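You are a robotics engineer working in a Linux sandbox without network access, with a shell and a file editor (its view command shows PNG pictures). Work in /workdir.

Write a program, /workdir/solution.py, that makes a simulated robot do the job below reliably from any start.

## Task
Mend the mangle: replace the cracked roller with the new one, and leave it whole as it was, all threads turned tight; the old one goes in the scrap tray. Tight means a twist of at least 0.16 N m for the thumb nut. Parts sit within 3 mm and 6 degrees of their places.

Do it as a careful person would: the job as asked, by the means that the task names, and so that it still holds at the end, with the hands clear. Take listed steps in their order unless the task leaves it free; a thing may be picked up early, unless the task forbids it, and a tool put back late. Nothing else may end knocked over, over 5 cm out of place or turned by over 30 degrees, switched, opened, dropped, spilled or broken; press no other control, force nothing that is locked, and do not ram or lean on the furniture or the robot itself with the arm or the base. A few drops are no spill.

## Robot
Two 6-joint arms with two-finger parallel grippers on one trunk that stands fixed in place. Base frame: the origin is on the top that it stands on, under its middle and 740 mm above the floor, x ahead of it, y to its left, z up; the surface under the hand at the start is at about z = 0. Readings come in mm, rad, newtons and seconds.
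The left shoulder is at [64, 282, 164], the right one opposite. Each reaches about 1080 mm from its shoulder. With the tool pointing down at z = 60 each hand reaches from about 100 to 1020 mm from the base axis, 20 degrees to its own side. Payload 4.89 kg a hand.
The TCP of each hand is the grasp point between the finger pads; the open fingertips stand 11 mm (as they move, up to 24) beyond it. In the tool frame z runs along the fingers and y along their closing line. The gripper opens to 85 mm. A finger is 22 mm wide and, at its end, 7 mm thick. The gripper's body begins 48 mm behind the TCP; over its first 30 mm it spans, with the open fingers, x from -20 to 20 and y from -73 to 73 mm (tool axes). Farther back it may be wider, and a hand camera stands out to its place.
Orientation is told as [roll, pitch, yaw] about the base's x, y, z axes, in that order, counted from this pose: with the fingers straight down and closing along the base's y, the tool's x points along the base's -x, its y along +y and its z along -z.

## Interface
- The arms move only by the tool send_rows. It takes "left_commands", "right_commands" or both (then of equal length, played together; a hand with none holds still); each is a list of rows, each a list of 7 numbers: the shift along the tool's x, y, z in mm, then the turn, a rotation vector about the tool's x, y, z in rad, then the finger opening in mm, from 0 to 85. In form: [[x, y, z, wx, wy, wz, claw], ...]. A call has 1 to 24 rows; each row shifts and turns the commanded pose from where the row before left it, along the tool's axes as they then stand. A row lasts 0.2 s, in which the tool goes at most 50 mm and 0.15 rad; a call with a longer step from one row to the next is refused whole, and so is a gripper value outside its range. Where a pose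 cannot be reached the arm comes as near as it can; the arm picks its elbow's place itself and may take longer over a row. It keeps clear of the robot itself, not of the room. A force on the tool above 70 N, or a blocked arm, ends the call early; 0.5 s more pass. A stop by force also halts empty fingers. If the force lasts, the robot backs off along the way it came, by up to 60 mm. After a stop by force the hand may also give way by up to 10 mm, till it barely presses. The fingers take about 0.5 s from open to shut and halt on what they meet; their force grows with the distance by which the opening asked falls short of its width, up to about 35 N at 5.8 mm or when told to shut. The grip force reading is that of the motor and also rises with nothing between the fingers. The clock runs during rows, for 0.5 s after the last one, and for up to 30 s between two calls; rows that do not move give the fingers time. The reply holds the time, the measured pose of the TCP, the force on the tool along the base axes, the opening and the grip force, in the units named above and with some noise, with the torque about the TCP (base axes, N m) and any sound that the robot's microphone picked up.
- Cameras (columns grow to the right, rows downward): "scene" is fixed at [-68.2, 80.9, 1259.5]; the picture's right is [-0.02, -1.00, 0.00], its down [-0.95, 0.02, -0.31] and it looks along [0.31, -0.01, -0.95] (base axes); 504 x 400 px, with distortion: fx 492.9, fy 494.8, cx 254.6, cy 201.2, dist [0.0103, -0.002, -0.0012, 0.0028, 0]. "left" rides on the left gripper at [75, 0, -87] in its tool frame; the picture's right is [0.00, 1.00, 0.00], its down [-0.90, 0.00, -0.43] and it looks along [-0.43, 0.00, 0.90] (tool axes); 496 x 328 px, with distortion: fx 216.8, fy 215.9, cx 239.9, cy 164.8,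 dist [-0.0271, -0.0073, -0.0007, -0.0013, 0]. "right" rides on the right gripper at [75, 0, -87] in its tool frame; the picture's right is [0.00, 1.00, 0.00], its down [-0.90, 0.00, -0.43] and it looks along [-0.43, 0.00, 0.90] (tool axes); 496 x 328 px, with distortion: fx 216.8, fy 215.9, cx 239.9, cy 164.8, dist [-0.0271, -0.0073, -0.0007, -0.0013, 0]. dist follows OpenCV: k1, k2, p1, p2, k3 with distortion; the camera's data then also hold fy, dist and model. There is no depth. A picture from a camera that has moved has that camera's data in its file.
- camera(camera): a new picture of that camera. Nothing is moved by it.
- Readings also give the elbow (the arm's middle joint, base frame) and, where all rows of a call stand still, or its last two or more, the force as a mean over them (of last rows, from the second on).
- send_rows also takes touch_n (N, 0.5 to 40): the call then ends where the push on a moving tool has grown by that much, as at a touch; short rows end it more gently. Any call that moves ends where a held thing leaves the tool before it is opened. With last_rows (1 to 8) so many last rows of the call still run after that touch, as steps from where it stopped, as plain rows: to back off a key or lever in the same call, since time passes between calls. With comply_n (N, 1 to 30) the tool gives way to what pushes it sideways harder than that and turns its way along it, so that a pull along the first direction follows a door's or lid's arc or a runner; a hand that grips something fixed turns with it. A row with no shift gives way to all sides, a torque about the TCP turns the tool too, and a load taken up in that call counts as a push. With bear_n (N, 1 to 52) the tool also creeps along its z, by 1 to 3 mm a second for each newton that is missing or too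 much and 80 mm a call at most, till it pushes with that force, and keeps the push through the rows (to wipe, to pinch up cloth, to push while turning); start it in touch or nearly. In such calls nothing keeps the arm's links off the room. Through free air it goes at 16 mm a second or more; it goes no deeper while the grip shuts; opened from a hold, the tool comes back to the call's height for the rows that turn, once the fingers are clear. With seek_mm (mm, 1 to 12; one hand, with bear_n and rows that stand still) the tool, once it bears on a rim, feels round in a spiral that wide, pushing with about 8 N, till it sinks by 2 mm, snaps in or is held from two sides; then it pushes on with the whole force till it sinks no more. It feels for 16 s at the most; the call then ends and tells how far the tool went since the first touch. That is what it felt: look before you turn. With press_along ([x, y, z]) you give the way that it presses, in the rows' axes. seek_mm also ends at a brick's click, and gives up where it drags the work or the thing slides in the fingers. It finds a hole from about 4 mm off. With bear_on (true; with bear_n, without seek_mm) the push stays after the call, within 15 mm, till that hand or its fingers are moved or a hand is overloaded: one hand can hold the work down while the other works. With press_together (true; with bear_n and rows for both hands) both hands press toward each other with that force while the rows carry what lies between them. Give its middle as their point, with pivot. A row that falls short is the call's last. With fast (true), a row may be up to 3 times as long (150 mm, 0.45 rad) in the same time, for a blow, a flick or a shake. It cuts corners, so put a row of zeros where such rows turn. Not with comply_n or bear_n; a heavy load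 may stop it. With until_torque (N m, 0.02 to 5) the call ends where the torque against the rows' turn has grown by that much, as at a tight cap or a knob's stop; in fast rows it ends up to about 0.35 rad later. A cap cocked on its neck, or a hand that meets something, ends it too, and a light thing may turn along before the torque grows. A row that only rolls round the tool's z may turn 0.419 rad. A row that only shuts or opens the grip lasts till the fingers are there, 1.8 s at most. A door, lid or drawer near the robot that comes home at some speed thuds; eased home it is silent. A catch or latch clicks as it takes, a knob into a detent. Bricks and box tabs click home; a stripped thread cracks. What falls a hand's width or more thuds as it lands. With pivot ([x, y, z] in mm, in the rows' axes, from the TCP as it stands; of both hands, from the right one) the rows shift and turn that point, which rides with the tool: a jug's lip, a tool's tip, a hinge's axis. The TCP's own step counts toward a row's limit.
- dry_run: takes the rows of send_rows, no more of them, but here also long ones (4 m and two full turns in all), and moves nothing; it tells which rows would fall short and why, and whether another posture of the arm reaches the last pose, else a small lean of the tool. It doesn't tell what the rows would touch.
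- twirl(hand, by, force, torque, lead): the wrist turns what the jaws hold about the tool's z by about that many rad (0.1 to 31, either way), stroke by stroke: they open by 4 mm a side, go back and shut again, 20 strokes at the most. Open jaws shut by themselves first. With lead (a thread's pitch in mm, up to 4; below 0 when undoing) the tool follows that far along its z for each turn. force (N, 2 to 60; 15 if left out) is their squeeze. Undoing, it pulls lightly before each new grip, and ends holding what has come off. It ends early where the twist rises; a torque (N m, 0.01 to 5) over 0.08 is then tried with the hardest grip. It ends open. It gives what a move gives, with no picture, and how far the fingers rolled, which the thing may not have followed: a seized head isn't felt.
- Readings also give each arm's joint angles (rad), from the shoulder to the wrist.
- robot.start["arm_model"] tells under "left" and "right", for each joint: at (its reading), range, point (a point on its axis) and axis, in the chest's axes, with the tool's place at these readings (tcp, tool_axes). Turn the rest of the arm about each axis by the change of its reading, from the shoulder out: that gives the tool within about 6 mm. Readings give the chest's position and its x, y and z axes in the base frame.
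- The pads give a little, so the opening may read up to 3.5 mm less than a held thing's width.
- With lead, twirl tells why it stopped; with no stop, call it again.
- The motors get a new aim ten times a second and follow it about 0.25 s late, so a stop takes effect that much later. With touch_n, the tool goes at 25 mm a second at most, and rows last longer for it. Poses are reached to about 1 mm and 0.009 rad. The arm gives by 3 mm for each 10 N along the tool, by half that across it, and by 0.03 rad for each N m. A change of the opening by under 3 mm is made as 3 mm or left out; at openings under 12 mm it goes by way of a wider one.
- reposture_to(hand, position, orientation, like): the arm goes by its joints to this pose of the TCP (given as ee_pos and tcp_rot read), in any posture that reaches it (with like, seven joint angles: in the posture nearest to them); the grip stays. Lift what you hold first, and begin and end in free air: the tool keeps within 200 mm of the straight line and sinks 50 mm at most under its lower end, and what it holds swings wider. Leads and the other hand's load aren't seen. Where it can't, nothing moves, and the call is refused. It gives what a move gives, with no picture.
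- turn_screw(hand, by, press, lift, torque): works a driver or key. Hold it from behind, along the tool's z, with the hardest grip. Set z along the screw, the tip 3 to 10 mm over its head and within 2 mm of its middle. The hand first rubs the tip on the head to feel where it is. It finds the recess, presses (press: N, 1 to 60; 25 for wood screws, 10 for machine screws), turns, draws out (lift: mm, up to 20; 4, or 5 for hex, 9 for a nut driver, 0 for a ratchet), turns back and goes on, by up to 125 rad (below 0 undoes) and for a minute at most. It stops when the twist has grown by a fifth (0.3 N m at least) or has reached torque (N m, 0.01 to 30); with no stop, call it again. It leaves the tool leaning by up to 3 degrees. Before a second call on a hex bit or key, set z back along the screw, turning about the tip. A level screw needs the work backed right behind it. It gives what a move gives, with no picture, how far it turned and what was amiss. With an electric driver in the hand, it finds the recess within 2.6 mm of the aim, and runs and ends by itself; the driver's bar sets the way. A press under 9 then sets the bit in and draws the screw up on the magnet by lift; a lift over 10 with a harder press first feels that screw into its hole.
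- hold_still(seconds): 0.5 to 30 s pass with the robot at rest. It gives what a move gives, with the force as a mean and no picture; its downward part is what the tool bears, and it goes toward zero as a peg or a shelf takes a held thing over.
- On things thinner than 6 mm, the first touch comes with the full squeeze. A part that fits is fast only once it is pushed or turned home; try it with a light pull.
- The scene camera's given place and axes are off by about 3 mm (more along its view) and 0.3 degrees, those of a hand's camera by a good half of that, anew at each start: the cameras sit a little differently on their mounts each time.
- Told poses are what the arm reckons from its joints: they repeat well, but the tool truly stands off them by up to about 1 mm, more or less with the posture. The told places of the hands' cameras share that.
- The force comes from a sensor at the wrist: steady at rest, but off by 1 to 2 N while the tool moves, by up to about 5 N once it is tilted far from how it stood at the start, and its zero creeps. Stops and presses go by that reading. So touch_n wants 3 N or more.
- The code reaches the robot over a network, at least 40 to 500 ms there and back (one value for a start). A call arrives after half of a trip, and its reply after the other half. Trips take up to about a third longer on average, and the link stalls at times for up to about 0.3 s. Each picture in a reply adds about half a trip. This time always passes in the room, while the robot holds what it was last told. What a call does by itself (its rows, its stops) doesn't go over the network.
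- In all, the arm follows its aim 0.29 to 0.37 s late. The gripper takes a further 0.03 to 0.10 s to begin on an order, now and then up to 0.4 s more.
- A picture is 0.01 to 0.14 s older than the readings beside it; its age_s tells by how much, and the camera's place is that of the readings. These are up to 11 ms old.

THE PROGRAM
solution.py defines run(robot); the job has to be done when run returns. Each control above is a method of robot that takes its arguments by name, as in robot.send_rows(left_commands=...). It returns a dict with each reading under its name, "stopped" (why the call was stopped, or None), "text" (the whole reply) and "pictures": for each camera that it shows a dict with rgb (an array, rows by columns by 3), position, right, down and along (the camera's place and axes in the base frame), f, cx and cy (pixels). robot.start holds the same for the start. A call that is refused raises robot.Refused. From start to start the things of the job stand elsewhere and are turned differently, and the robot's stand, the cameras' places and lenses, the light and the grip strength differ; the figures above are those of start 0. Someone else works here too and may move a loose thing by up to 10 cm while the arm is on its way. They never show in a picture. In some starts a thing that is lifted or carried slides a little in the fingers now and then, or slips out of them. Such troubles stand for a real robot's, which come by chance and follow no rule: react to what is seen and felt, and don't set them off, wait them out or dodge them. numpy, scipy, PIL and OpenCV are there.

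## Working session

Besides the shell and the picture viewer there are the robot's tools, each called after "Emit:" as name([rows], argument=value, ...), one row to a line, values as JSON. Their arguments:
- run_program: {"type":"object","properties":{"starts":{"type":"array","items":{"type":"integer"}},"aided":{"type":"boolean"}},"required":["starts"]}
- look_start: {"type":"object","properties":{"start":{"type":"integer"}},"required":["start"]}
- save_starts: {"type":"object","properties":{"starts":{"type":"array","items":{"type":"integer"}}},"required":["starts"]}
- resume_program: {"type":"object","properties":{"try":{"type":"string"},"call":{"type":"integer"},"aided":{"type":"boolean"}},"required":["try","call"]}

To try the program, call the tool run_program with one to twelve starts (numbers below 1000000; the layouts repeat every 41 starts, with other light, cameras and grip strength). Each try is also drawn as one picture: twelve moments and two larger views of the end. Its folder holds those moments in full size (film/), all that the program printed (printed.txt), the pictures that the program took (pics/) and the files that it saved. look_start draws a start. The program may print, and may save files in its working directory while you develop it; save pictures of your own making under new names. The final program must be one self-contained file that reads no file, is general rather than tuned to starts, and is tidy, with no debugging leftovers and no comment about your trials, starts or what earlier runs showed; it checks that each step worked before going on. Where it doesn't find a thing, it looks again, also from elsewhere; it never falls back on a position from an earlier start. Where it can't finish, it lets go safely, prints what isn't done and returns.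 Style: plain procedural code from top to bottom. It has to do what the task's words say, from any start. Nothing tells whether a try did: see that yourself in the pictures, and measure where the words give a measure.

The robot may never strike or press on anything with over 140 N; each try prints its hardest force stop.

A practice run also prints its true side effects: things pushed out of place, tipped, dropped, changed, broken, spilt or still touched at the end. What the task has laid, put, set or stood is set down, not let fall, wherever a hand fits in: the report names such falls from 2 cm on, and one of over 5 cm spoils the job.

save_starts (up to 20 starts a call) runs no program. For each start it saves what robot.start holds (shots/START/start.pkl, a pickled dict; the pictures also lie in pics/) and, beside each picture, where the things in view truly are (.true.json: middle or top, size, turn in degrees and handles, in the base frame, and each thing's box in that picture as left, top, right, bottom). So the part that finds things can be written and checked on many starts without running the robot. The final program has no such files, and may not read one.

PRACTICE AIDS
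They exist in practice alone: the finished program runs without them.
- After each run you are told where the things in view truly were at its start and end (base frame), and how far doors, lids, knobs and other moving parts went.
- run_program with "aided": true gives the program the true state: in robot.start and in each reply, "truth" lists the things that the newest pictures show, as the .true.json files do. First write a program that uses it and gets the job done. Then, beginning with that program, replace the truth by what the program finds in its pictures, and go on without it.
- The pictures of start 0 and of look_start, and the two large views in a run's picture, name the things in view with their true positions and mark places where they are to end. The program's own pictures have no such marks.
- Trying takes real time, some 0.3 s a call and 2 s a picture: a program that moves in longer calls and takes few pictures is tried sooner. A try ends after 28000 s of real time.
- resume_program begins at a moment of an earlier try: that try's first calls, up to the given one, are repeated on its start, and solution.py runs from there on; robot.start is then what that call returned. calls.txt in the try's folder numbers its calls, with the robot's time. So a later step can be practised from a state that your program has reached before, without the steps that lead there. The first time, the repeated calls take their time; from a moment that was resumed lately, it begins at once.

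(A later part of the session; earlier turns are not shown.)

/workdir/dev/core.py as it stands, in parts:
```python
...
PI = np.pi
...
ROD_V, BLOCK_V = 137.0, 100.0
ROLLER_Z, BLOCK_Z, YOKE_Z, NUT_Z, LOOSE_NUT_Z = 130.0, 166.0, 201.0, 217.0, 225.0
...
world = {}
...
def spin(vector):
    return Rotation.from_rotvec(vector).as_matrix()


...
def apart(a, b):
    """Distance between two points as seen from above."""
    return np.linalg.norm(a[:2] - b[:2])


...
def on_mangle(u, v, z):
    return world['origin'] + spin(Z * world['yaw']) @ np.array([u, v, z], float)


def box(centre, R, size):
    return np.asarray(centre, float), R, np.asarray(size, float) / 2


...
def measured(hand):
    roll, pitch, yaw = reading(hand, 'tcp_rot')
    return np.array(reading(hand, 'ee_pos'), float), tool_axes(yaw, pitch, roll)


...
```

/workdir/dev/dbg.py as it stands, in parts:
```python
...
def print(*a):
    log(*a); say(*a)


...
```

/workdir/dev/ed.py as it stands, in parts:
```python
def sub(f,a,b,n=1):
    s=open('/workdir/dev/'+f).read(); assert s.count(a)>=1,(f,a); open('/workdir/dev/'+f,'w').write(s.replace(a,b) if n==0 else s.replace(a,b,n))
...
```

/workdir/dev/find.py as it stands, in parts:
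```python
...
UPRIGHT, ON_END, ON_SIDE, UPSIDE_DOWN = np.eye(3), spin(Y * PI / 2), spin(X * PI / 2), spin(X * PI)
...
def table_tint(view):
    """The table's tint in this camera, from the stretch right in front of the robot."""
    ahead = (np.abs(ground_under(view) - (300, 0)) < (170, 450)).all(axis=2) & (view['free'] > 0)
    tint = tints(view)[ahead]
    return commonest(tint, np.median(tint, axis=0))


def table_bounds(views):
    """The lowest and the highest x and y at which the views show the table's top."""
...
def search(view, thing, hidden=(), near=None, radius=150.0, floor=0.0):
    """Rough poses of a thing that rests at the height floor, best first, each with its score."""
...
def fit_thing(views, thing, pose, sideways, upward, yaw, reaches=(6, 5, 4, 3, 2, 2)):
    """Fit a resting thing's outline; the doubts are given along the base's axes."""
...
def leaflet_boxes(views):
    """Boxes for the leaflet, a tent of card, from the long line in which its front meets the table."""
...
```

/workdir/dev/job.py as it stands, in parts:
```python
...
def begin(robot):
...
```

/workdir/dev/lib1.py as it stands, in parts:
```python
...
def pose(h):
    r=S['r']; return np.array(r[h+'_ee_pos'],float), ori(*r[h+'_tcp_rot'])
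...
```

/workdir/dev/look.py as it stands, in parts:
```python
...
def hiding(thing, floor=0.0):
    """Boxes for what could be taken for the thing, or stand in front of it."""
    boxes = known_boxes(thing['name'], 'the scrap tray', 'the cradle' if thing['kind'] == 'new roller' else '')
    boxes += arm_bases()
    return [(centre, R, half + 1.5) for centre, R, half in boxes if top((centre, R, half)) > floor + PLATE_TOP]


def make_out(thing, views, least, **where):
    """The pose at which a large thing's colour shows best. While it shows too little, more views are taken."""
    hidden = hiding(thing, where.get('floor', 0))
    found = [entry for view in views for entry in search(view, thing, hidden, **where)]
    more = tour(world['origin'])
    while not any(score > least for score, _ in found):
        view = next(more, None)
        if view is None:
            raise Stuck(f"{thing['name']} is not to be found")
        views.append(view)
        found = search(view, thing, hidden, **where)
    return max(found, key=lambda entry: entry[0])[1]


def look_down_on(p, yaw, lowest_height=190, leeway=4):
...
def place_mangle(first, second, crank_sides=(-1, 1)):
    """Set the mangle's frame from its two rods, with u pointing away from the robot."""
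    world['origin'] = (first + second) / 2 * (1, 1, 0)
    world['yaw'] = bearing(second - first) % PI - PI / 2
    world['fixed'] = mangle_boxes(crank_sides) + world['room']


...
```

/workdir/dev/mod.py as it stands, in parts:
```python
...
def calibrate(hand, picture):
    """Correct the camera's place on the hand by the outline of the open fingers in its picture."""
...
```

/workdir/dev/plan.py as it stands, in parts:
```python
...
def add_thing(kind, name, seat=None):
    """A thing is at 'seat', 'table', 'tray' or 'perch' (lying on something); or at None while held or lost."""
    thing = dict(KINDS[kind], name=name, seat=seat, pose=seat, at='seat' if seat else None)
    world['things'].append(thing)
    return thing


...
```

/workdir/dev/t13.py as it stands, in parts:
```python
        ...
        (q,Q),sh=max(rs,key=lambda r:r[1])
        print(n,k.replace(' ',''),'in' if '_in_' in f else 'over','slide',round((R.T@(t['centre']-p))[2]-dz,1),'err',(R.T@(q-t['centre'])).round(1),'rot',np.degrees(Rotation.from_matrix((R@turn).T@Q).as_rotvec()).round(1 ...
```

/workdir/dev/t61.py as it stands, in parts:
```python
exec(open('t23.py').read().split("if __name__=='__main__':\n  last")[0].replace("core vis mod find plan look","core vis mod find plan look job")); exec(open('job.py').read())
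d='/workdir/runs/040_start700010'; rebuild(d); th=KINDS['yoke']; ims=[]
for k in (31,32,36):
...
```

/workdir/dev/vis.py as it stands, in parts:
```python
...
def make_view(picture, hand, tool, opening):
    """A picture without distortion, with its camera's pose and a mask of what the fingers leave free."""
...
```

```bash
cd /workdir/dev && export OMP_NUM_THREADS=1 && cat > tsurvey.py <<'E'
import sys,glob,pickle,re,time
exec(''.join(open(f'/workdir/dev/{n}.py').read() for n in 'core vis mod find plan look job'.split()))
np.set_printoptions(suppress=True,precision=2,linewidth=200)
class R0: start=pickle.load(open('/workdir/shots/0/start.pkl','rb'))
def load(d):
    begin(R0); views=[]; truth=None
    for k in (1,2,3):
        f=glob.glob(f'{d}/p{k:03d}_*.pkl')[0]; pic,tr,reply=pickle.load(open(f,'rb')); hand=f[:-4].split('_')[-1]; world['reply']=reply
        for t in tr or []:
            if t['name']=='new roller': truth=np.array(t['centre'],float)
        if k<3: calibrate(hand,pic)
        views.append(make_view(pic,hand,measured(hand),85))
        if k<3: world['tint'][hand]=table_tint(views[-1])
        if k==2: world['table']=table_bounds(views)
    far,left=world['table'][1]
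    world['room']=world['room']+[box((far+50,0,500),UPRIGHT,(100,3000,1000)),box((0,left+50,500),UPRIGHT,(3000,100,1000))]+leaflet_boxes(views)
    o=np.array(re.search(r'survey \[([^\]]*)\]',open(d+'/log.txt').read())[1].split(),float)
    place_mangle(o-ROD_V*Y,o+ROD_V*Y,(-1,)); along=spin(Z*PI/2)
    add_thing('yoke','the yoke',(on_mangle(0,0,YOKE_Z),along)); add_thing('old roller','old',(on_mangle(0,0,ROLLER_Z),along))
    return views,truth
if __name__=='__main__':
  for d in sys.argv[1:]:
    try: views,truth=load(d)
    except Exception as e: print(d,'skip',e); continue
    if truth is None: continue
    new=add_thing('new roller','the new roller'); t0=time.time()
    c=[(s,fit_thing([v],new,pose,6,6,0.3)[1],apart(pose[0],truth)) for v in views for s,pose in search(v,new,hiding(new)) if s>0.4]
    good=[x for x in c if x[2]<30]; bad=[x for x in c if x[2]>100]
    b=lambda l,k:np.array(max(l,key=k)[:2]) if l else np.zeros(2)
    print(d[-15:],'good',b(good,lambda x:x[0]),b(good,lambda x:x[0]+x[1]),'bad',b(bad,lambda x:x[0]),b(bad,lambda x:x[0]+x[1]),f'{time.time()-t0:.0f}s',flush=True)
E
(python3 tsurvey.py ../runs/040_* ../runs/043_* > /tmp/a.txt 2>&1 & python3 tsurvey.py ../runs/046_* ../runs/047_* > /tmp/b.txt 2>&1; wait); cat /tmp/a.txt /tmp/b.txt | sed 's/_start700/ /'
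```

```text
040 000 good [0.78 0.57] [0.77 0.64] bad [0. 0.] [0. 0.] 0s
040 001 good [0.83 0.62] [0.83 0.62] bad [0.51 0.31] [0.51 0.31] 0s
040 002 good [0.87 0.66] [0.87 0.66] bad [0. 0.] [0. 0.] 1s
040 003 good [0.85 0.56] [0.85 0.56] bad [0.47 0.26] [0.47 0.26] 0s
040 004 good [0.84 0.64] [0.84 0.64] bad [0.51 0.29] [0.51 0.29] 0s
040 005 good [0.82 0.55] [0.79 0.6 ] bad [0. 0.] [0. 0.] 0s
040 006 good [0.86 0.62] [0.86 0.62] bad [0.44 0.15] [0.44 0.15] 0s
040 007 good [0.86 0.72] [0.86 0.72] bad [0. 0.] [0. 0.] 0s
040 008 good [0.88 0.64] [0.84 0.67] bad [0. 0.] [0. 0.] 0s
040 009 good [0.81 0.73] [0.81 0.73] bad [0.55 0.23] [0.55 0.23] 1s
040 010 good [0.86 0.72] [0.86 0.72] bad [0. 0.] [0. 0.] 0s
040 011 good [0.8 0.6] [0.8 0.6] bad [0. 0.] [0. 0.] 0s
043 012 good [0.83 0.64] [0.83 0.64] bad [0. 0.] [0. 0.] 1s
043 013 good [0.87 0.68] [0.87 0.68] bad [0. 0.] [0. 0.] 0s
043 014 good [0.85 0.71] [0.85 0.71] bad [0. 0.] [0. 0.] 0s
043 015 good [0.86 0.7 ] [0.86 0.7 ] bad [0. 0.] [0. 0.] 0s
043 016 good [0.85 0.74] [0.85 0.74] bad [0. 0.] [0. 0.] 0s
043 017 good [0.86 0.65] [0.86 0.65] bad [0. 0.] [0. 0.] 0s
043 018 good [0.87 0.45] [0.84 0.58] bad [0. 0.] [0. 0.] 0s
043 019 good [0.85 0.52] [0.85 0.52] bad [0. 0.] [0. 0.] 0s
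043 020 good [0.86 0.58] [0.86 0.58] bad [0.68 0.28] [0.68 0.28] 0s
043 021 good [0.85 0.67] [0.85 0.67] bad [0. 0.] [0. 0.] 0s
043 022 good [0.84 0.72] [0.84 0.72] bad [0. 0.] [0. 0.] 0s
043 023 good [0.81 0.64] [0.77 0.7 ] bad [0. 0.] [0. 0.] 0s
046 024 good [0.84 0.79] [0.84 0.79] bad [0. 0.] [0. 0.] 1s
046 025 good [0.84 0.67] [0.84 0.67] bad [0. 0.] [0. 0.] 0s
046 026 good [0.82 0.72] [0.82 0.72] bad [0.51 0.27] [0.51 0.27] 0s
046 027 good [0.87 0.5 ] [0.87 0.5 ] bad [0. 0.] [0. 0.] 0s
046 028 good [0.84 0.69] [0.84 0.69] bad [0. 0.] [0. 0.] 0s
046 029 good [0.85 0.68] [0.85 0.68] bad [0. 0.] [0. 0.] 0s
046 030 good [0.84 0.74] [0.84 0.74] bad [0. 0.] [0. 0.] 0s
046 031 good [0.8  0.47] [0.79 0.68] bad [0. 0.] [0. 0.] 0s
046 032 good [0.82 0.72] [0.82 0.72] bad [0. 0.] [0. 0.] 0s
046 033 good [0.84 0.71] [0.84 0.71] bad [0. 0.] [0. 0.] 0s
046 034 good [0.86 0.73] [0.86 0.73] bad [0. 0.] [0. 0.] 0s
046 035 good [0.81 0.65] [0.81 0.65] bad [0. 0.] [0. 0.] 0s
047 030 good [0.83 0.74] [0.83 0.74] bad [0. 0.] [0. 0.] 0s
047 036 good [0.85 0.65] [0.85 0.65] bad [0.63 0.3 ] [0.63 0.3 ] 0s
047 037 good [0.86 0.68] [0.86 0.68] bad [0. 0.] [0. 0.] 0s
047 038 good [0.84 0.73] [0.84 0.73] bad [0.86 0.01] [0.86 0.01] 1s
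047 039 good [0.85 0.76] [0.85 0.76] bad [0. 0.] [0. 0.] 0s
047 040 good [0.84 0.66] [0.84 0.66] bad [0. 0.] [0. 0.] 0s
047 064 good [0.8  0.67] [0.79 0.7 ] bad [0. 0.] [0. 0.] 1s
047 065 good [0.87 0.43] [0.85 0.75] bad [0.68 0.  ] [0.68 0.  ] 1s
047 066 good [0.78 0.58] [0.77 0.74] bad [0. 0.] [0. 0.] 1s
047 067 good [0.83 0.65] [0.83 0.65] bad [0. 0.] [0. 0.] 0s
047 071 good [0.65 0.76] [0.65 0.76] bad [0. 0.] [0. 0.] 0s
047 073 good [0.83 0.67] [0.83 0.67] bad [0. 0.] [0. 0.] 0s
```

```bash
cd /workdir/dev && export OMP_NUM_THREADS=1 && python3 - <<'E'
from ed import *
sub('look.py','''    """The pose at which a large thing's colour shows best. While it shows too little, more views are taken."""''',
'''    """The pose at which a large thing's colour shows best. While it shows too little, more views are taken.

    Glare on the table has the new roller's colour, so its outline counts as well."""''')
sub('look.py','''        found = search(view, thing, hidden, **where)
    return max(''','''        found = search(view, thing, hidden, **where)
    if thing['kind'] == 'new roller':
        found = [(score + fit_thing(views, thing, pose, 6, 6, 0.3)[1], pose) for score, pose in found if score > least]
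    return max(''')
E
cat > tsurvey2.py <<'E'
import sys
A=sys.argv[1:]; __name__='x'; exec(open('tsurvey.py').read())
out=[]
for d in A:
    views,truth=load(d); new=add_thing('new roller','the new roller')
    out.append(round(apart(make_out(new,views,0.62)[0],truth)))
print(out)
E
(python3 tsurvey2.py ../runs/040_* ../runs/043_* & python3 tsurvey2.py ../runs/046_* ../runs/047_*; wait) 2>&1 | sed 's/np.float64//g'; ./build.sh final; awk 'length>120' ../solution.py; mkdir -p old/v28 && cp core.py vis.py mod.py find.py plan.py look.py job.py dbg.py old/v28/ && cp ../solution.py old/v28/final.py; md5sum ../solution.py; ls ../runs | grep -c start600
```

```text
[3, 3, 2, 1, 1, 1, 1, 1, 2, 1, 2, 3, 1, 2, 2, 1, 2, 1, 1, 12, 3, 0, 1, 4]
[3, 4, 1, 2, 3, 1, 2, 1, 3, 3, 1, 1, 3, 1, 2, 1, 1, 2, 2, 3, 4, 1, 1, 1]
1639 ../solution.py
e7bfdc1fd4c1aa685d286026bff7c4ab  ../solution.py
0
```

Emit:
run_program(starts=[600000,600003,600007,600010,600014,600017,600021,600024,600028,600031,600035,600038])

```text
start 600000: the program ran to its end; ended at 1194 s after 521 calls; force stops 0; side effects: none; picture: runs/048_start600000/film.png
truly, at the start (base frame, mm): new roller middle [313.0, 307.0, 21.0], turned 32.0 degrees; bearing block middle [348.0, 150.0, 166.0], turned -90.0 degrees; bearing block middle [348.0, -50.0, 166.0], turned -90.0 degrees; yoke bar middle [347.0, 50.0, 201.0], turned -90.0 degrees; thumb nut middle [348.0, 187.0, 217.0], turned -90.0 degrees; thumb nut middle [348.0, -87.0, 217.0], turned -90.0 degrees; cracked roller middle [349.0, 50.0, 130.0], turned -90.0 degrees; scrap top [368.0, -295.0, 4.0], turned -90.0 degrees; mangle leaflet middle [633.0, 376.0, 133.0], turned -78.0 degrees; cranked lower roller middle [348.0, 31.0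, 84.0], turned to 0.0 degrees (shut 0.0, open 360.0)
truly, at the end (base frame, mm): new roller middle [349.0, 51.0, 130.0], turned 90.0 degrees; bearing block middle [348.0, 150.0, 166.0], turned -90.0 degrees; bearing block middle [348.0, -50.0, 166.0], turned -90.0 degrees; yoke bar middle [347.0, 51.0, 201.0], turned -90.0 degrees; thumb nut middle [348.0, 187.0, 217.0], turned 67.0 degrees; thumb nut middle [348.0, -87.0, 217.0], turned -140.0 degrees; cracked roller middle [372.0, -290.0, 25.0], turned -179.0 degrees; scrap top [369.0, -295.0, 4.0], turned -90.0 degrees
truly, parts that move: cranked lower roller turns from 0 (shut) to 360 (open) degrees: 0 at the start, -0.8 to 0 on the way, -0.8 at the end
the right nut is tight at 0.52 N m
the left nut is tight at 0.53 N m
The mangle is mended.

start 600003: the program ran to its end; ended at 962 s after 469 calls; force stops 0; side effects: none; picture: runs/048_start600003/film.png
truly, at the start (base frame, mm): new roller middle [209.0, 173.0, 21.0], turned 87.0 degrees; bearing block middle [298.0, 150.0, 166.0], turned -90.0 degrees; bearing block middle [298.0, -50.0, 166.0], turned -90.0 degrees; yoke bar middle [297.0, 50.0, 201.0], turned -90.0 degrees; thumb nut middle [298.0, 187.0, 217.0], turned -90.0 degrees; thumb nut middle [298.0, -87.0, 217.0], turned -90.0 degrees; cracked roller middle [299.0, 50.0, 130.0], turned -90.0 degrees; scrap top [318.0, -295.0, 4.0], turned -90.0 degrees; mangle leaflet middle [590.0, 375.0, 133.0], turned -98.0 degrees
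truly, at the end (base frame, mm): new roller middle [299.0, 50.0, 130.0], turned -90.0 degrees; bearing block middle [297.0, 150.0, 166.0], turned -90.0 degrees; bearing block middle [297.0, -50.0, 166.0], turned -90.0 degrees; yoke bar middle [298.0, 51.0, 201.0], turned -90.0 degrees; thumb nut middle [298.0, 187.0, 217.0], turned 66.0 degrees; thumb nut middle [298.0, -87.0, 217.0], turned 42.0 degrees; cracked roller middle [317.0, -293.0, 25.0], turned -180.0 degrees; scrap top [318.0, -295.0, 4.0], turned -90.0 degrees
truly, parts that move: cranked lower roller turns from 0 (shut) to 360 (open) degrees: 0 at the start, -0.6 to 0 on the way, -0.6 at the end
the right nut is tight at 0.55 N m
the left nut is tight at 0.46 N m
The mangle is mended.

start 600007: the program ran to its end; ended at 1208 s after 570 calls; force stops 0; side effects: none; picture: runs/048_start600007/film.png
truly, at the start (base frame, mm): new roller middle [283.0, 329.0, 36.0], turned -13.0 degrees; bearing block middle [348.0, 150.0, 166.0], turned -90.0 degrees; bearing block middle [348.0, -50.0, 166.0], turned -90.0 degrees; yoke bar middle [348.0, 50.0, 201.0], turned -90.0 degrees; thumb nut middle [348.0, 187.0, 217.0], turned -90.0 degrees; thumb nut middle [348.0, -87.0, 217.0], turned -90.0 degrees; cracked roller middle [348.0, 50.0, 130.0], turned -90.0 degrees; scrap top [368.0, -295.0, 4.0], turned -90.0 degrees; mangle leaflet middle [572.0, 439.0, 133.0], turned -106.0 degrees; cranked lower roller middle [348.0, 31.0, 84.0], turned to 0.0 degrees (shut 0.0, open 360.0)
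truly, at the end (base frame, mm): new roller middle [347.0, 50.0, 130.0], turned 90.0 degrees; bearing block middle [348.0, 149.0, 166.0], turned -90.0 degrees; bearing block middle [347.0, -51.0, 166.0], turned -90.0 degrees; yoke bar middle [348.0, 51.0, 201.0], turned -90.0 degrees; thumb nut middle [348.0, 187.0, 217.0], turned 125.0 degrees; thumb nut middle [348.0, -87.0, 217.0], turned -115.0 degrees; cracked roller middle [368.0, -297.0, 25.0], turned -179.0 degrees; scrap top [369.0, -295.0, 4.0], turned -90.0 degrees
truly, parts that move: cranked lower roller turns from 0 (shut) to 360 (open) degrees: 0 at the start, 0 to 0.4 on the way, 0.4 at the end
the right nut is tight at 0.71 N m
the left nut is tight at 0.54 N m
The mangle is mended.

start 600010: the program ran to its end; ended at 941 s after 502 calls; force stops 0; side effects: none; picture: runs/048_start600010/film.png
truly, at the start (base frame, mm): new roller middle [512.0, 250.0, 21.0], turned 106.0 degrees; bearing block middle [348.0, 150.0, 166.0], turned -90.0 degrees; bearing block middle [348.0, -50.0, 166.0], turned -90.0 degrees; yoke bar middle [348.0, 50.0, 201.0], turned -90.0 degrees; thumb nut middle [348.0, 187.0, 217.0], turned -90.0 degrees; thumb nut middle [348.0, -87.0, 217.0], turned -90.0 degrees; cracked roller middle [348.0, 50.0, 130.0], turned -90.0 degrees; scrap top [368.0, -295.0, 4.0], turned -90.0 degrees; cranked lower roller middle [348.0, 31.0, 84.0], turned to 0.0 degrees (shut 0.0, open 360.0)
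truly, at the end (base frame, mm): new roller middle [349.0, 51.0, 130.0], turned -90.0 degrees; bearing block middle [347.0, 151.0, 166.0], turned -90.0 degrees; bearing block middle [347.0, -50.0, 166.0], turned -90.0 degrees; yoke bar middle [347.0, 49.0, 201.0], turned -90.0 degrees; thumb nut middle [348.0, 187.0, 217.0], turned -114.0 degrees; thumb nut middle [348.0, -87.0, 217.0], turned 64.0 degrees; cracked roller middle [369.0, -301.0, 25.0], turned 179.0 degrees; scrap top [368.0, -295.0, 4.0], turned -90.0 degrees
truly, parts that move: cranked lower roller turns from 0 (shut) to 360 (open) degrees: 0 at the start, 0 to 0.4 on the way, 0.4 at the end
the right nut is tight at 0.76 N m
the left nut is tight at 0.45 N m
The mangle is mended.

start 600014: the program ran to its end; ended at 1167 s after 587 calls; force stops 0; side effects: none; picture: runs/048_start600014/film.png
truly, at the start (base frame, mm): new roller middle [202.0, 159.0, 21.0], turned -114.0 degrees; bearing block middle [298.0, 100.0, 166.0], turned -90.0 degrees; bearing block middle [298.0, -100.0, 166.0], turned -90.0 degrees; yoke bar middle [297.0, 0.0, 201.0], turned -90.0 degrees; thumb nut middle [298.0, 137.0, 217.0], turned -90.0 degrees; thumb nut middle [298.0, -137.0, 217.0], turned -90.0 degrees; cracked roller middle [299.0, 0.0, 130.0], turned -90.0 degrees; scrap top [318.0, -345.0, 4.0], turned -90.0 degrees; cranked lower roller middle [298.0, -19.0, 84.0], turned to 0.0 degrees (shut 0.0, open 360.0)
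truly, at the end (base frame, mm): new roller middle [299.0, 1.0, 130.0], turned -90.0 degrees; bearing block middle [297.0, 99.0, 166.0], turned -90.0 degrees; bearing block middle [297.0, -99.0, 166.0], turned -90.0 degrees; yoke bar middle [298.0, 1.0, 201.0], turned -90.0 degrees; thumb nut middle [55.0, 28.0, 8.0], turned -26.0 degrees; thumb nut middle [298.0, -137.0, 217.0], turned 66.0 degrees; cracked roller middle [319.0, -350.0, 25.0], turned 180.0 degrees; scrap top [318.0, -345.0, 4.0], turned -90.0 degrees; cranked lower roller middle [298.0, -19.0, 84.0], turned to 0.3 degrees (shut 0.0, open 360.0)
truly, parts that move: cranked lower roller turns from 0 (shut) to 360 (open) degrees: 0 at the start, 0 to 0.3 on the way, 0.3 at the end
the right nut is tight at 0.62 N m
Stopped: the left nut lies where it cannot be taken. Not done: the left nut (seat), the left nut (tightened)

start 600017: the program ran to its end; ended at 969 s after 490 calls; force stops 0; side effects: none; picture: runs/048_start600017/film.png
truly, at the start (base frame, mm): new roller middle [344.0, 265.0, 21.0], turned 155.0 degrees; bearing block middle [348.0, 150.0, 166.0], turned -90.0 degrees; bearing block middle [348.0, -50.0, 166.0], turned -90.0 degrees; yoke bar middle [347.0, 50.0, 201.0], turned -90.0 degrees; thumb nut middle [348.0, 187.0, 217.0], turned -90.0 degrees; thumb nut middle [348.0, -87.0, 217.0], turned -90.0 degrees; cracked roller middle [349.0, 50.0, 130.0], turned -90.0 degrees; scrap top [368.0, -295.0, 4.0], turned -90.0 degrees; cranked lower roller middle [348.0, 31.0, 84.0], turned to 0.0 degrees (shut 0.0, open 360.0); mangle leaflet middle [620.0, 462.0, 133.0], turned -95.0 degrees
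truly, at the end (base frame, mm): new roller middle [349.0, 51.0, 130.0], turned -90.0 degrees; bearing block middle [348.0, 150.0, 166.0], turned -90.0 degrees; bearing block middle [348.0, -49.0, 166.0], turned -90.0 degrees; yoke bar middle [348.0, 50.0, 201.0], turned -90.0 degrees; thumb nut middle [348.0, 187.0, 217.0], turned 66.0 degrees; thumb nut middle [348.0, -87.0, 217.0], turned -143.0 degrees; cracked roller middle [369.0, -299.0, 25.0], turned -180.0 degrees; scrap top [368.0, -295.0, 4.0], turned -90.0 degrees
truly, parts that move: cranked lower roller turns from 0 (shut) to 360 (open) degrees: 0 at the start, -0.1 to 0 on the way, -0 at the end
the right nut is tight at 0.44 N m
the left nut is tight at 0.45 N m
The mangle is mended.

start 600021: the program ran to its end; ended at 977 s after 509 calls; force stops 0; side effects: none; picture: runs/048_start600021/film.png
truly, at the start (base frame, mm): new roller middle [442.0, 308.0, 36.0], turned 28.0 degrees; bearing block middle [348.0, 150.0, 166.0], turned -90.0 degrees; bearing block middle [348.0, -50.0, 166.0], turned -90.0 degrees; yoke bar middle [348.0, 50.0, 201.0], turned -90.0 degrees; thumb nut middle [348.0, 187.0, 217.0], turned -90.0 degrees; thumb nut middle [348.0, -87.0, 217.0], turned -90.0 degrees; cracked roller middle [348.0, 50.0, 130.0], turned -90.0 degrees; scrap top [368.0, -295.0, 4.0], turned -90.0 degrees; cranked lower roller middle [348.0, 31.0, 84.0], turned to 0.0 degrees (shut 0.0, open 360.0)
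truly, at the end (base frame, mm): new roller middle [347.0, 50.0, 130.0], turned -90.0 degrees; bearing block middle [348.0, 150.0, 166.0], turned -90.0 degrees; bearing block middle [347.0, -50.0, 166.0], turned -90.0 degrees; yoke bar middle [348.0, 50.0, 201.0], turned -90.0 degrees; thumb nut middle [348.0, 187.0, 217.0], turned 67.0 degrees; thumb nut middle [348.0, -87.0, 217.0], turned 36.0 degrees; cracked roller middle [368.0, -297.0, 25.0], turned -180.0 degrees; scrap top [368.0, -295.0, 4.0], turned -90.0 degrees
truly, parts that move: cranked lower roller turns from 0 (shut) to 360 (open) degrees: 0 at the start, 0 to 0 on the way, 0 at the end
the right nut is tight at 0.57 N m
the left nut is tight at 0.52 N m
The mangle is mended.

start 600024: the program ran to its end; ended at 967 s after 484 calls; force stops 0; side effects: none; picture: runs/048_start600024/film.png
truly, at the start (base frame, mm): new roller middle [552.0, 116.0, 21.0], turned -81.0 degrees; bearing block middle [348.0, 50.0, 166.0], turned -90.0 degrees; bearing block middle [348.0, -150.0, 166.0], turned -90.0 degrees; yoke bar middle [347.0, -50.0, 201.0], turned -90.0 degrees; thumb nut middle [348.0, 87.0, 217.0], turned -90.0 degrees; thumb nut middle [348.0, -187.0, 217.0], turned -90.0 degrees; cracked roller middle [349.0, -50.0, 130.0], turned -90.0 degrees; scrap top [368.0, -395.0, 4.0], turned -90.0 degrees; cranked lower roller middle [348.0, -69.0, 84.0], turned to 0.0 degrees (shut 0.0, open 360.0)
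truly, at the end (base frame, mm): new roller middle [347.0, -49.0, 130.0], turned 90.0 degrees; bearing block middle [348.0, 50.0, 166.0], turned -90.0 degrees; bearing block middle [349.0, -150.0, 166.0], turned -90.0 degrees; yoke bar middle [348.0, -50.0, 201.0], turned -90.0 degrees; thumb nut middle [348.0, 87.0, 217.0], turned 113.0 degrees; thumb nut middle [348.0, -187.0, 217.0], turned 111.0 degrees; cracked roller middle [369.0, -399.0, 25.0], turned -180.0 degrees
truly, parts that move: cranked lower roller turns from 0 (shut) to 360 (open) degrees: 0 at the start, 0 to 0.3 on the way, 0.1 at the end
the right nut is tight at 0.51 N m
the left nut is tight at 0.60 N m
The mangle is mended.

start 600028: the program ran to its end; ended at 1213 s after 573 calls; force stops 0; side effects: none; picture: runs/048_start600028/film.png
truly, at the start (base frame, mm): new roller middle [249.0, 240.0, 36.0], turned 6.0 degrees; bearing block middle [298.0, 100.0, 166.0], turned -90.0 degrees; bearing block middle [298.0, -100.0, 166.0], turned -90.0 degrees; yoke bar middle [298.0, 0.0, 201.0], turned -90.0 degrees; thumb nut middle [298.0, 137.0, 217.0], turned -90.0 degrees; thumb nut middle [298.0, -137.0, 217.0], turned -90.0 degrees; cracked roller middle [298.0, 0.0, 130.0], turned -90.0 degrees; scrap top [318.0, -345.0, 4.0], turned -90.0 degrees; mangle leaflet middle [553.0, 263.0, 133.0], turned -78.0 degrees; cranked lower roller middle [298.0, -19.0, 84.0], turned to 0.0 degrees (shut 0.0, open 360.0)
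truly, at the end (base frame, mm): new roller middle [298.0, 0.0, 130.0], turned 90.0 degrees; bearing block middle [297.0, 100.0, 166.0], turned -90.0 degrees; bearing block middle [298.0, -101.0, 166.0], turned -90.0 degrees; yoke bar middle [298.0, -1.0, 201.0], turned -90.0 degrees; thumb nut middle [298.0, 137.0, 217.0], turned -98.0 degrees; thumb nut middle [298.0, -137.0, 217.0], turned 21.0 degrees; cracked roller middle [318.0, -345.0, 25.0], turned 180.0 degrees; scrap top [318.0, -345.0, 4.0], turned -90.0 degrees
truly, parts that move: cranked lower roller turns from 0 (shut) to 360 (open) degrees: 0 at the start, 0 to 0.1 on the way, 0.1 at the end
the right nut is tight at 0.47 N m
the left nut is tight at 0.63 N m
The mangle is mended.

start 600031: the program ran to its end; ended at 1141 s after 520 calls; force stops 0; side effects: none; picture: runs/048_start600031/film.png
truly, at the start (base frame, mm): new roller middle [389.0, 389.0, 21.0], turned 105.0 degrees; bearing block middle [248.0, 350.0, 166.0], turned -90.0 degrees; bearing block middle [248.0, 150.0, 166.0], turned -90.0 degrees; yoke bar middle [248.0, 250.0, 201.0], turned -90.0 degrees; thumb nut middle [248.0, 387.0, 217.0], turned -90.0 degrees; thumb nut middle [248.0, 113.0, 217.0], turned -90.0 degrees; cracked roller middle [248.0, 250.0, 130.0], turned -90.0 degrees; scrap top [268.0, -95.0, 4.0], turned -90.0 degrees; mangle leaflet middle [524.0, 581.0, 133.0], turned -96.0 degrees; cranked lower roller middle [248.0, 231.0, 84.0], turned to -0.0 degrees (shut 0.0, open 360.0); roller cradle middle [258.0, 580.0, 13.0], turned 0.0 degrees
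truly, at the end (base frame, mm): new roller middle [248.0, 251.0, 130.0], turned 90.0 degrees; bearing block middle [248.0, 350.0, 166.0], turned -90.0 degrees; bearing block middle [248.0, 150.0, 166.0], turned -90.0 degrees; yoke bar middle [248.0, 250.0, 201.0], turned -90.0 degrees; thumb nut middle [248.0, 387.0, 217.0], turned -115.0 degrees; thumb nut middle [248.0, 113.0, 217.0], turned 67.0 degrees; cracked roller middle [268.0, -93.0, 25.0], turned 180.0 degrees; scrap top [268.0, -95.0, 4.0], turned -90.0 degrees
truly, parts that move: cranked lower roller turns from 0 (shut) to 360 (open) degrees: -0 at the start, -0.3 to -0 on the way, -0.3 at the end
the right nut is tight at 0.51 N m
the left nut is tight at 0.60 N m
The mangle is mended.

start 600035: the program ran to its end; ended at 1043 s after 488 calls; force stops 0; side effects: none; picture: runs/048_start600035/film.png
truly, at the start (base frame, mm): new roller middle [227.0, 237.0, 21.0], turned 23.0 degrees; bearing block middle [298.0, 150.0, 166.0], turned -90.0 degrees; bearing block middle [298.0, -50.0, 166.0], turned -90.0 degrees; yoke bar middle [297.0, 50.0, 201.0], turned -90.0 degrees; thumb nut middle [298.0, 187.0, 217.0], turned -90.0 degrees; thumb nut middle [298.0, -87.0, 217.0], turned -90.0 degrees; cracked roller middle [299.0, 50.0, 130.0], turned -90.0 degrees; scrap top [318.0, -295.0, 4.0], turned -90.0 degrees; mangle leaflet middle [524.0, 450.0, 133.0], turned -86.0 degrees; cranked lower roller middle [298.0, 31.0, 84.0], turned to 0.0 degrees (shut 0.0, open 360.0)
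truly, at the end (base frame, mm): new roller middle [298.0, 50.0, 130.0], turned -90.0 degrees; bearing block middle [298.0, 150.0, 166.0], turned -90.0 degrees; bearing block middle [298.0, -50.0, 166.0], turned -90.0 degrees; yoke bar middle [298.0, 50.0, 201.0], turned -90.0 degrees; thumb nut middle [298.0, 187.0, 217.0], turned 66.0 degrees; thumb nut middle [298.0, -87.0, 217.0], turned -127.0 degrees; cracked roller middle [320.0, -289.0, 25.0], turned 180.0 degrees; scrap top [318.0, -295.0, 4.0], turned -90.0 degrees
truly, parts that move: cranked lower roller turns from 0 (shut) to 360 (open) degrees: 0 at the start, 0 to 0 on the way, 0 at the end
the right nut is tight at 0.63 N m
the left nut is tight at 0.58 N m
The mangle is mended.

start 600038: the program ran to its end; ended at 1180 s after 547 calls; force stops 0; side effects: none; picture: runs/048_start600038/film.png
truly, at the start (base frame, mm): new roller middle [238.0, 227.0, 21.0], turned 17.0 degrees; bearing block middle [298.0, 100.0, 166.0], turned -90.0 degrees; bearing block middle [298.0, -100.0, 166.0], turned -90.0 degrees; yoke bar middle [297.0, 0.0, 201.0], turned -90.0 degrees; thumb nut middle [298.0, 137.0, 217.0], turned -90.0 degrees; thumb nut middle [298.0, -137.0, 217.0], turned -90.0 degrees; cracked roller middle [299.0, 0.0, 130.0], turned -90.0 degrees; scrap top [318.0, -345.0, 4.0], turned -90.0 degrees; mangle leaflet middle [529.0, 370.0, 133.0], turned -86.0 degrees; cranked lower roller middle [298.0, -19.0, 84.0], turned to 0.0 degrees (shut 0.0, open 360.0)
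truly, at the end (base frame, mm): new roller middle [299.0, 1.0, 130.0], turned 90.0 degrees; bearing block middle [297.0, 99.0, 166.0], turned -90.0 degrees; bearing block middle [297.0, -99.0, 166.0], turned -90.0 degrees; yoke bar middle [298.0, 1.0, 201.0], turned -90.0 degrees; thumb nut middle [298.0, 137.0, 217.0], turned -120.0 degrees; thumb nut middle [298.0, -137.0, 217.0], turned -114.0 degrees; cracked roller middle [320.0, -339.0, 25.0], turned -180.0 degrees
truly, parts that move: cranked lower roller turns from 0 (shut) to 360 (open) degrees: 0 at the start, 0 to 0.2 on the way, 0.2 at the end
the right nut is tight at 0.47 N m
the left nut is tight at 0.49 N m
The mangle is mended.
```

```bash
cd /workdir; md5sum solution.py; wc solution.py; ls runs | tail -14; grep -c hold_still runs/048_*/calls.txt; ls runs/048_start600014 runs/048_start600014/film; cat runs/048_start600014/printed.txt
```

```text
e7bfdc1fd4c1aa685d286026bff7c4ab  solution.py
 1639 10895 79622 solution.py
047_start700071
047_start700073
048_start600000
048_start600003
048_start600007
048_start600010
048_start600014
048_start600017
048_start600021
048_start600024
048_start600028
048_start600031
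048_start600035
048_start600038
runs/048_start600000/calls.txt:0
runs/048_start600003/calls.txt:0
runs/048_start600007/calls.txt:3
runs/048_start600010/calls.txt:0
runs/048_start600014/calls.txt:3
runs/048_start600017/calls.txt:0
runs/048_start600021/calls.txt:1
runs/048_start600024/calls.txt:0
runs/048_start600028/calls.txt:1
runs/048_start600031/calls.txt:0
runs/048_start600035/calls.txt:0
runs/048_start600038/calls.txt:2
runs/048_start600014:
calls.txt
film
film.png
pics
printed.txt
solution.py

runs/048_start600014/film:
00_0s.png
01_38s.png
02_90s.png
03_132s.png
04_184s.png
05_288s.png
06_403s.png
07_614s.png
08_723s.png
09_846s.png
10_1043s.png
11_1167s.png
the right nut is tight at 0.62 N m
Stopped: the left nut lies where it cannot be taken. Not done: the left nut (seat), the left nut (tightened)
```

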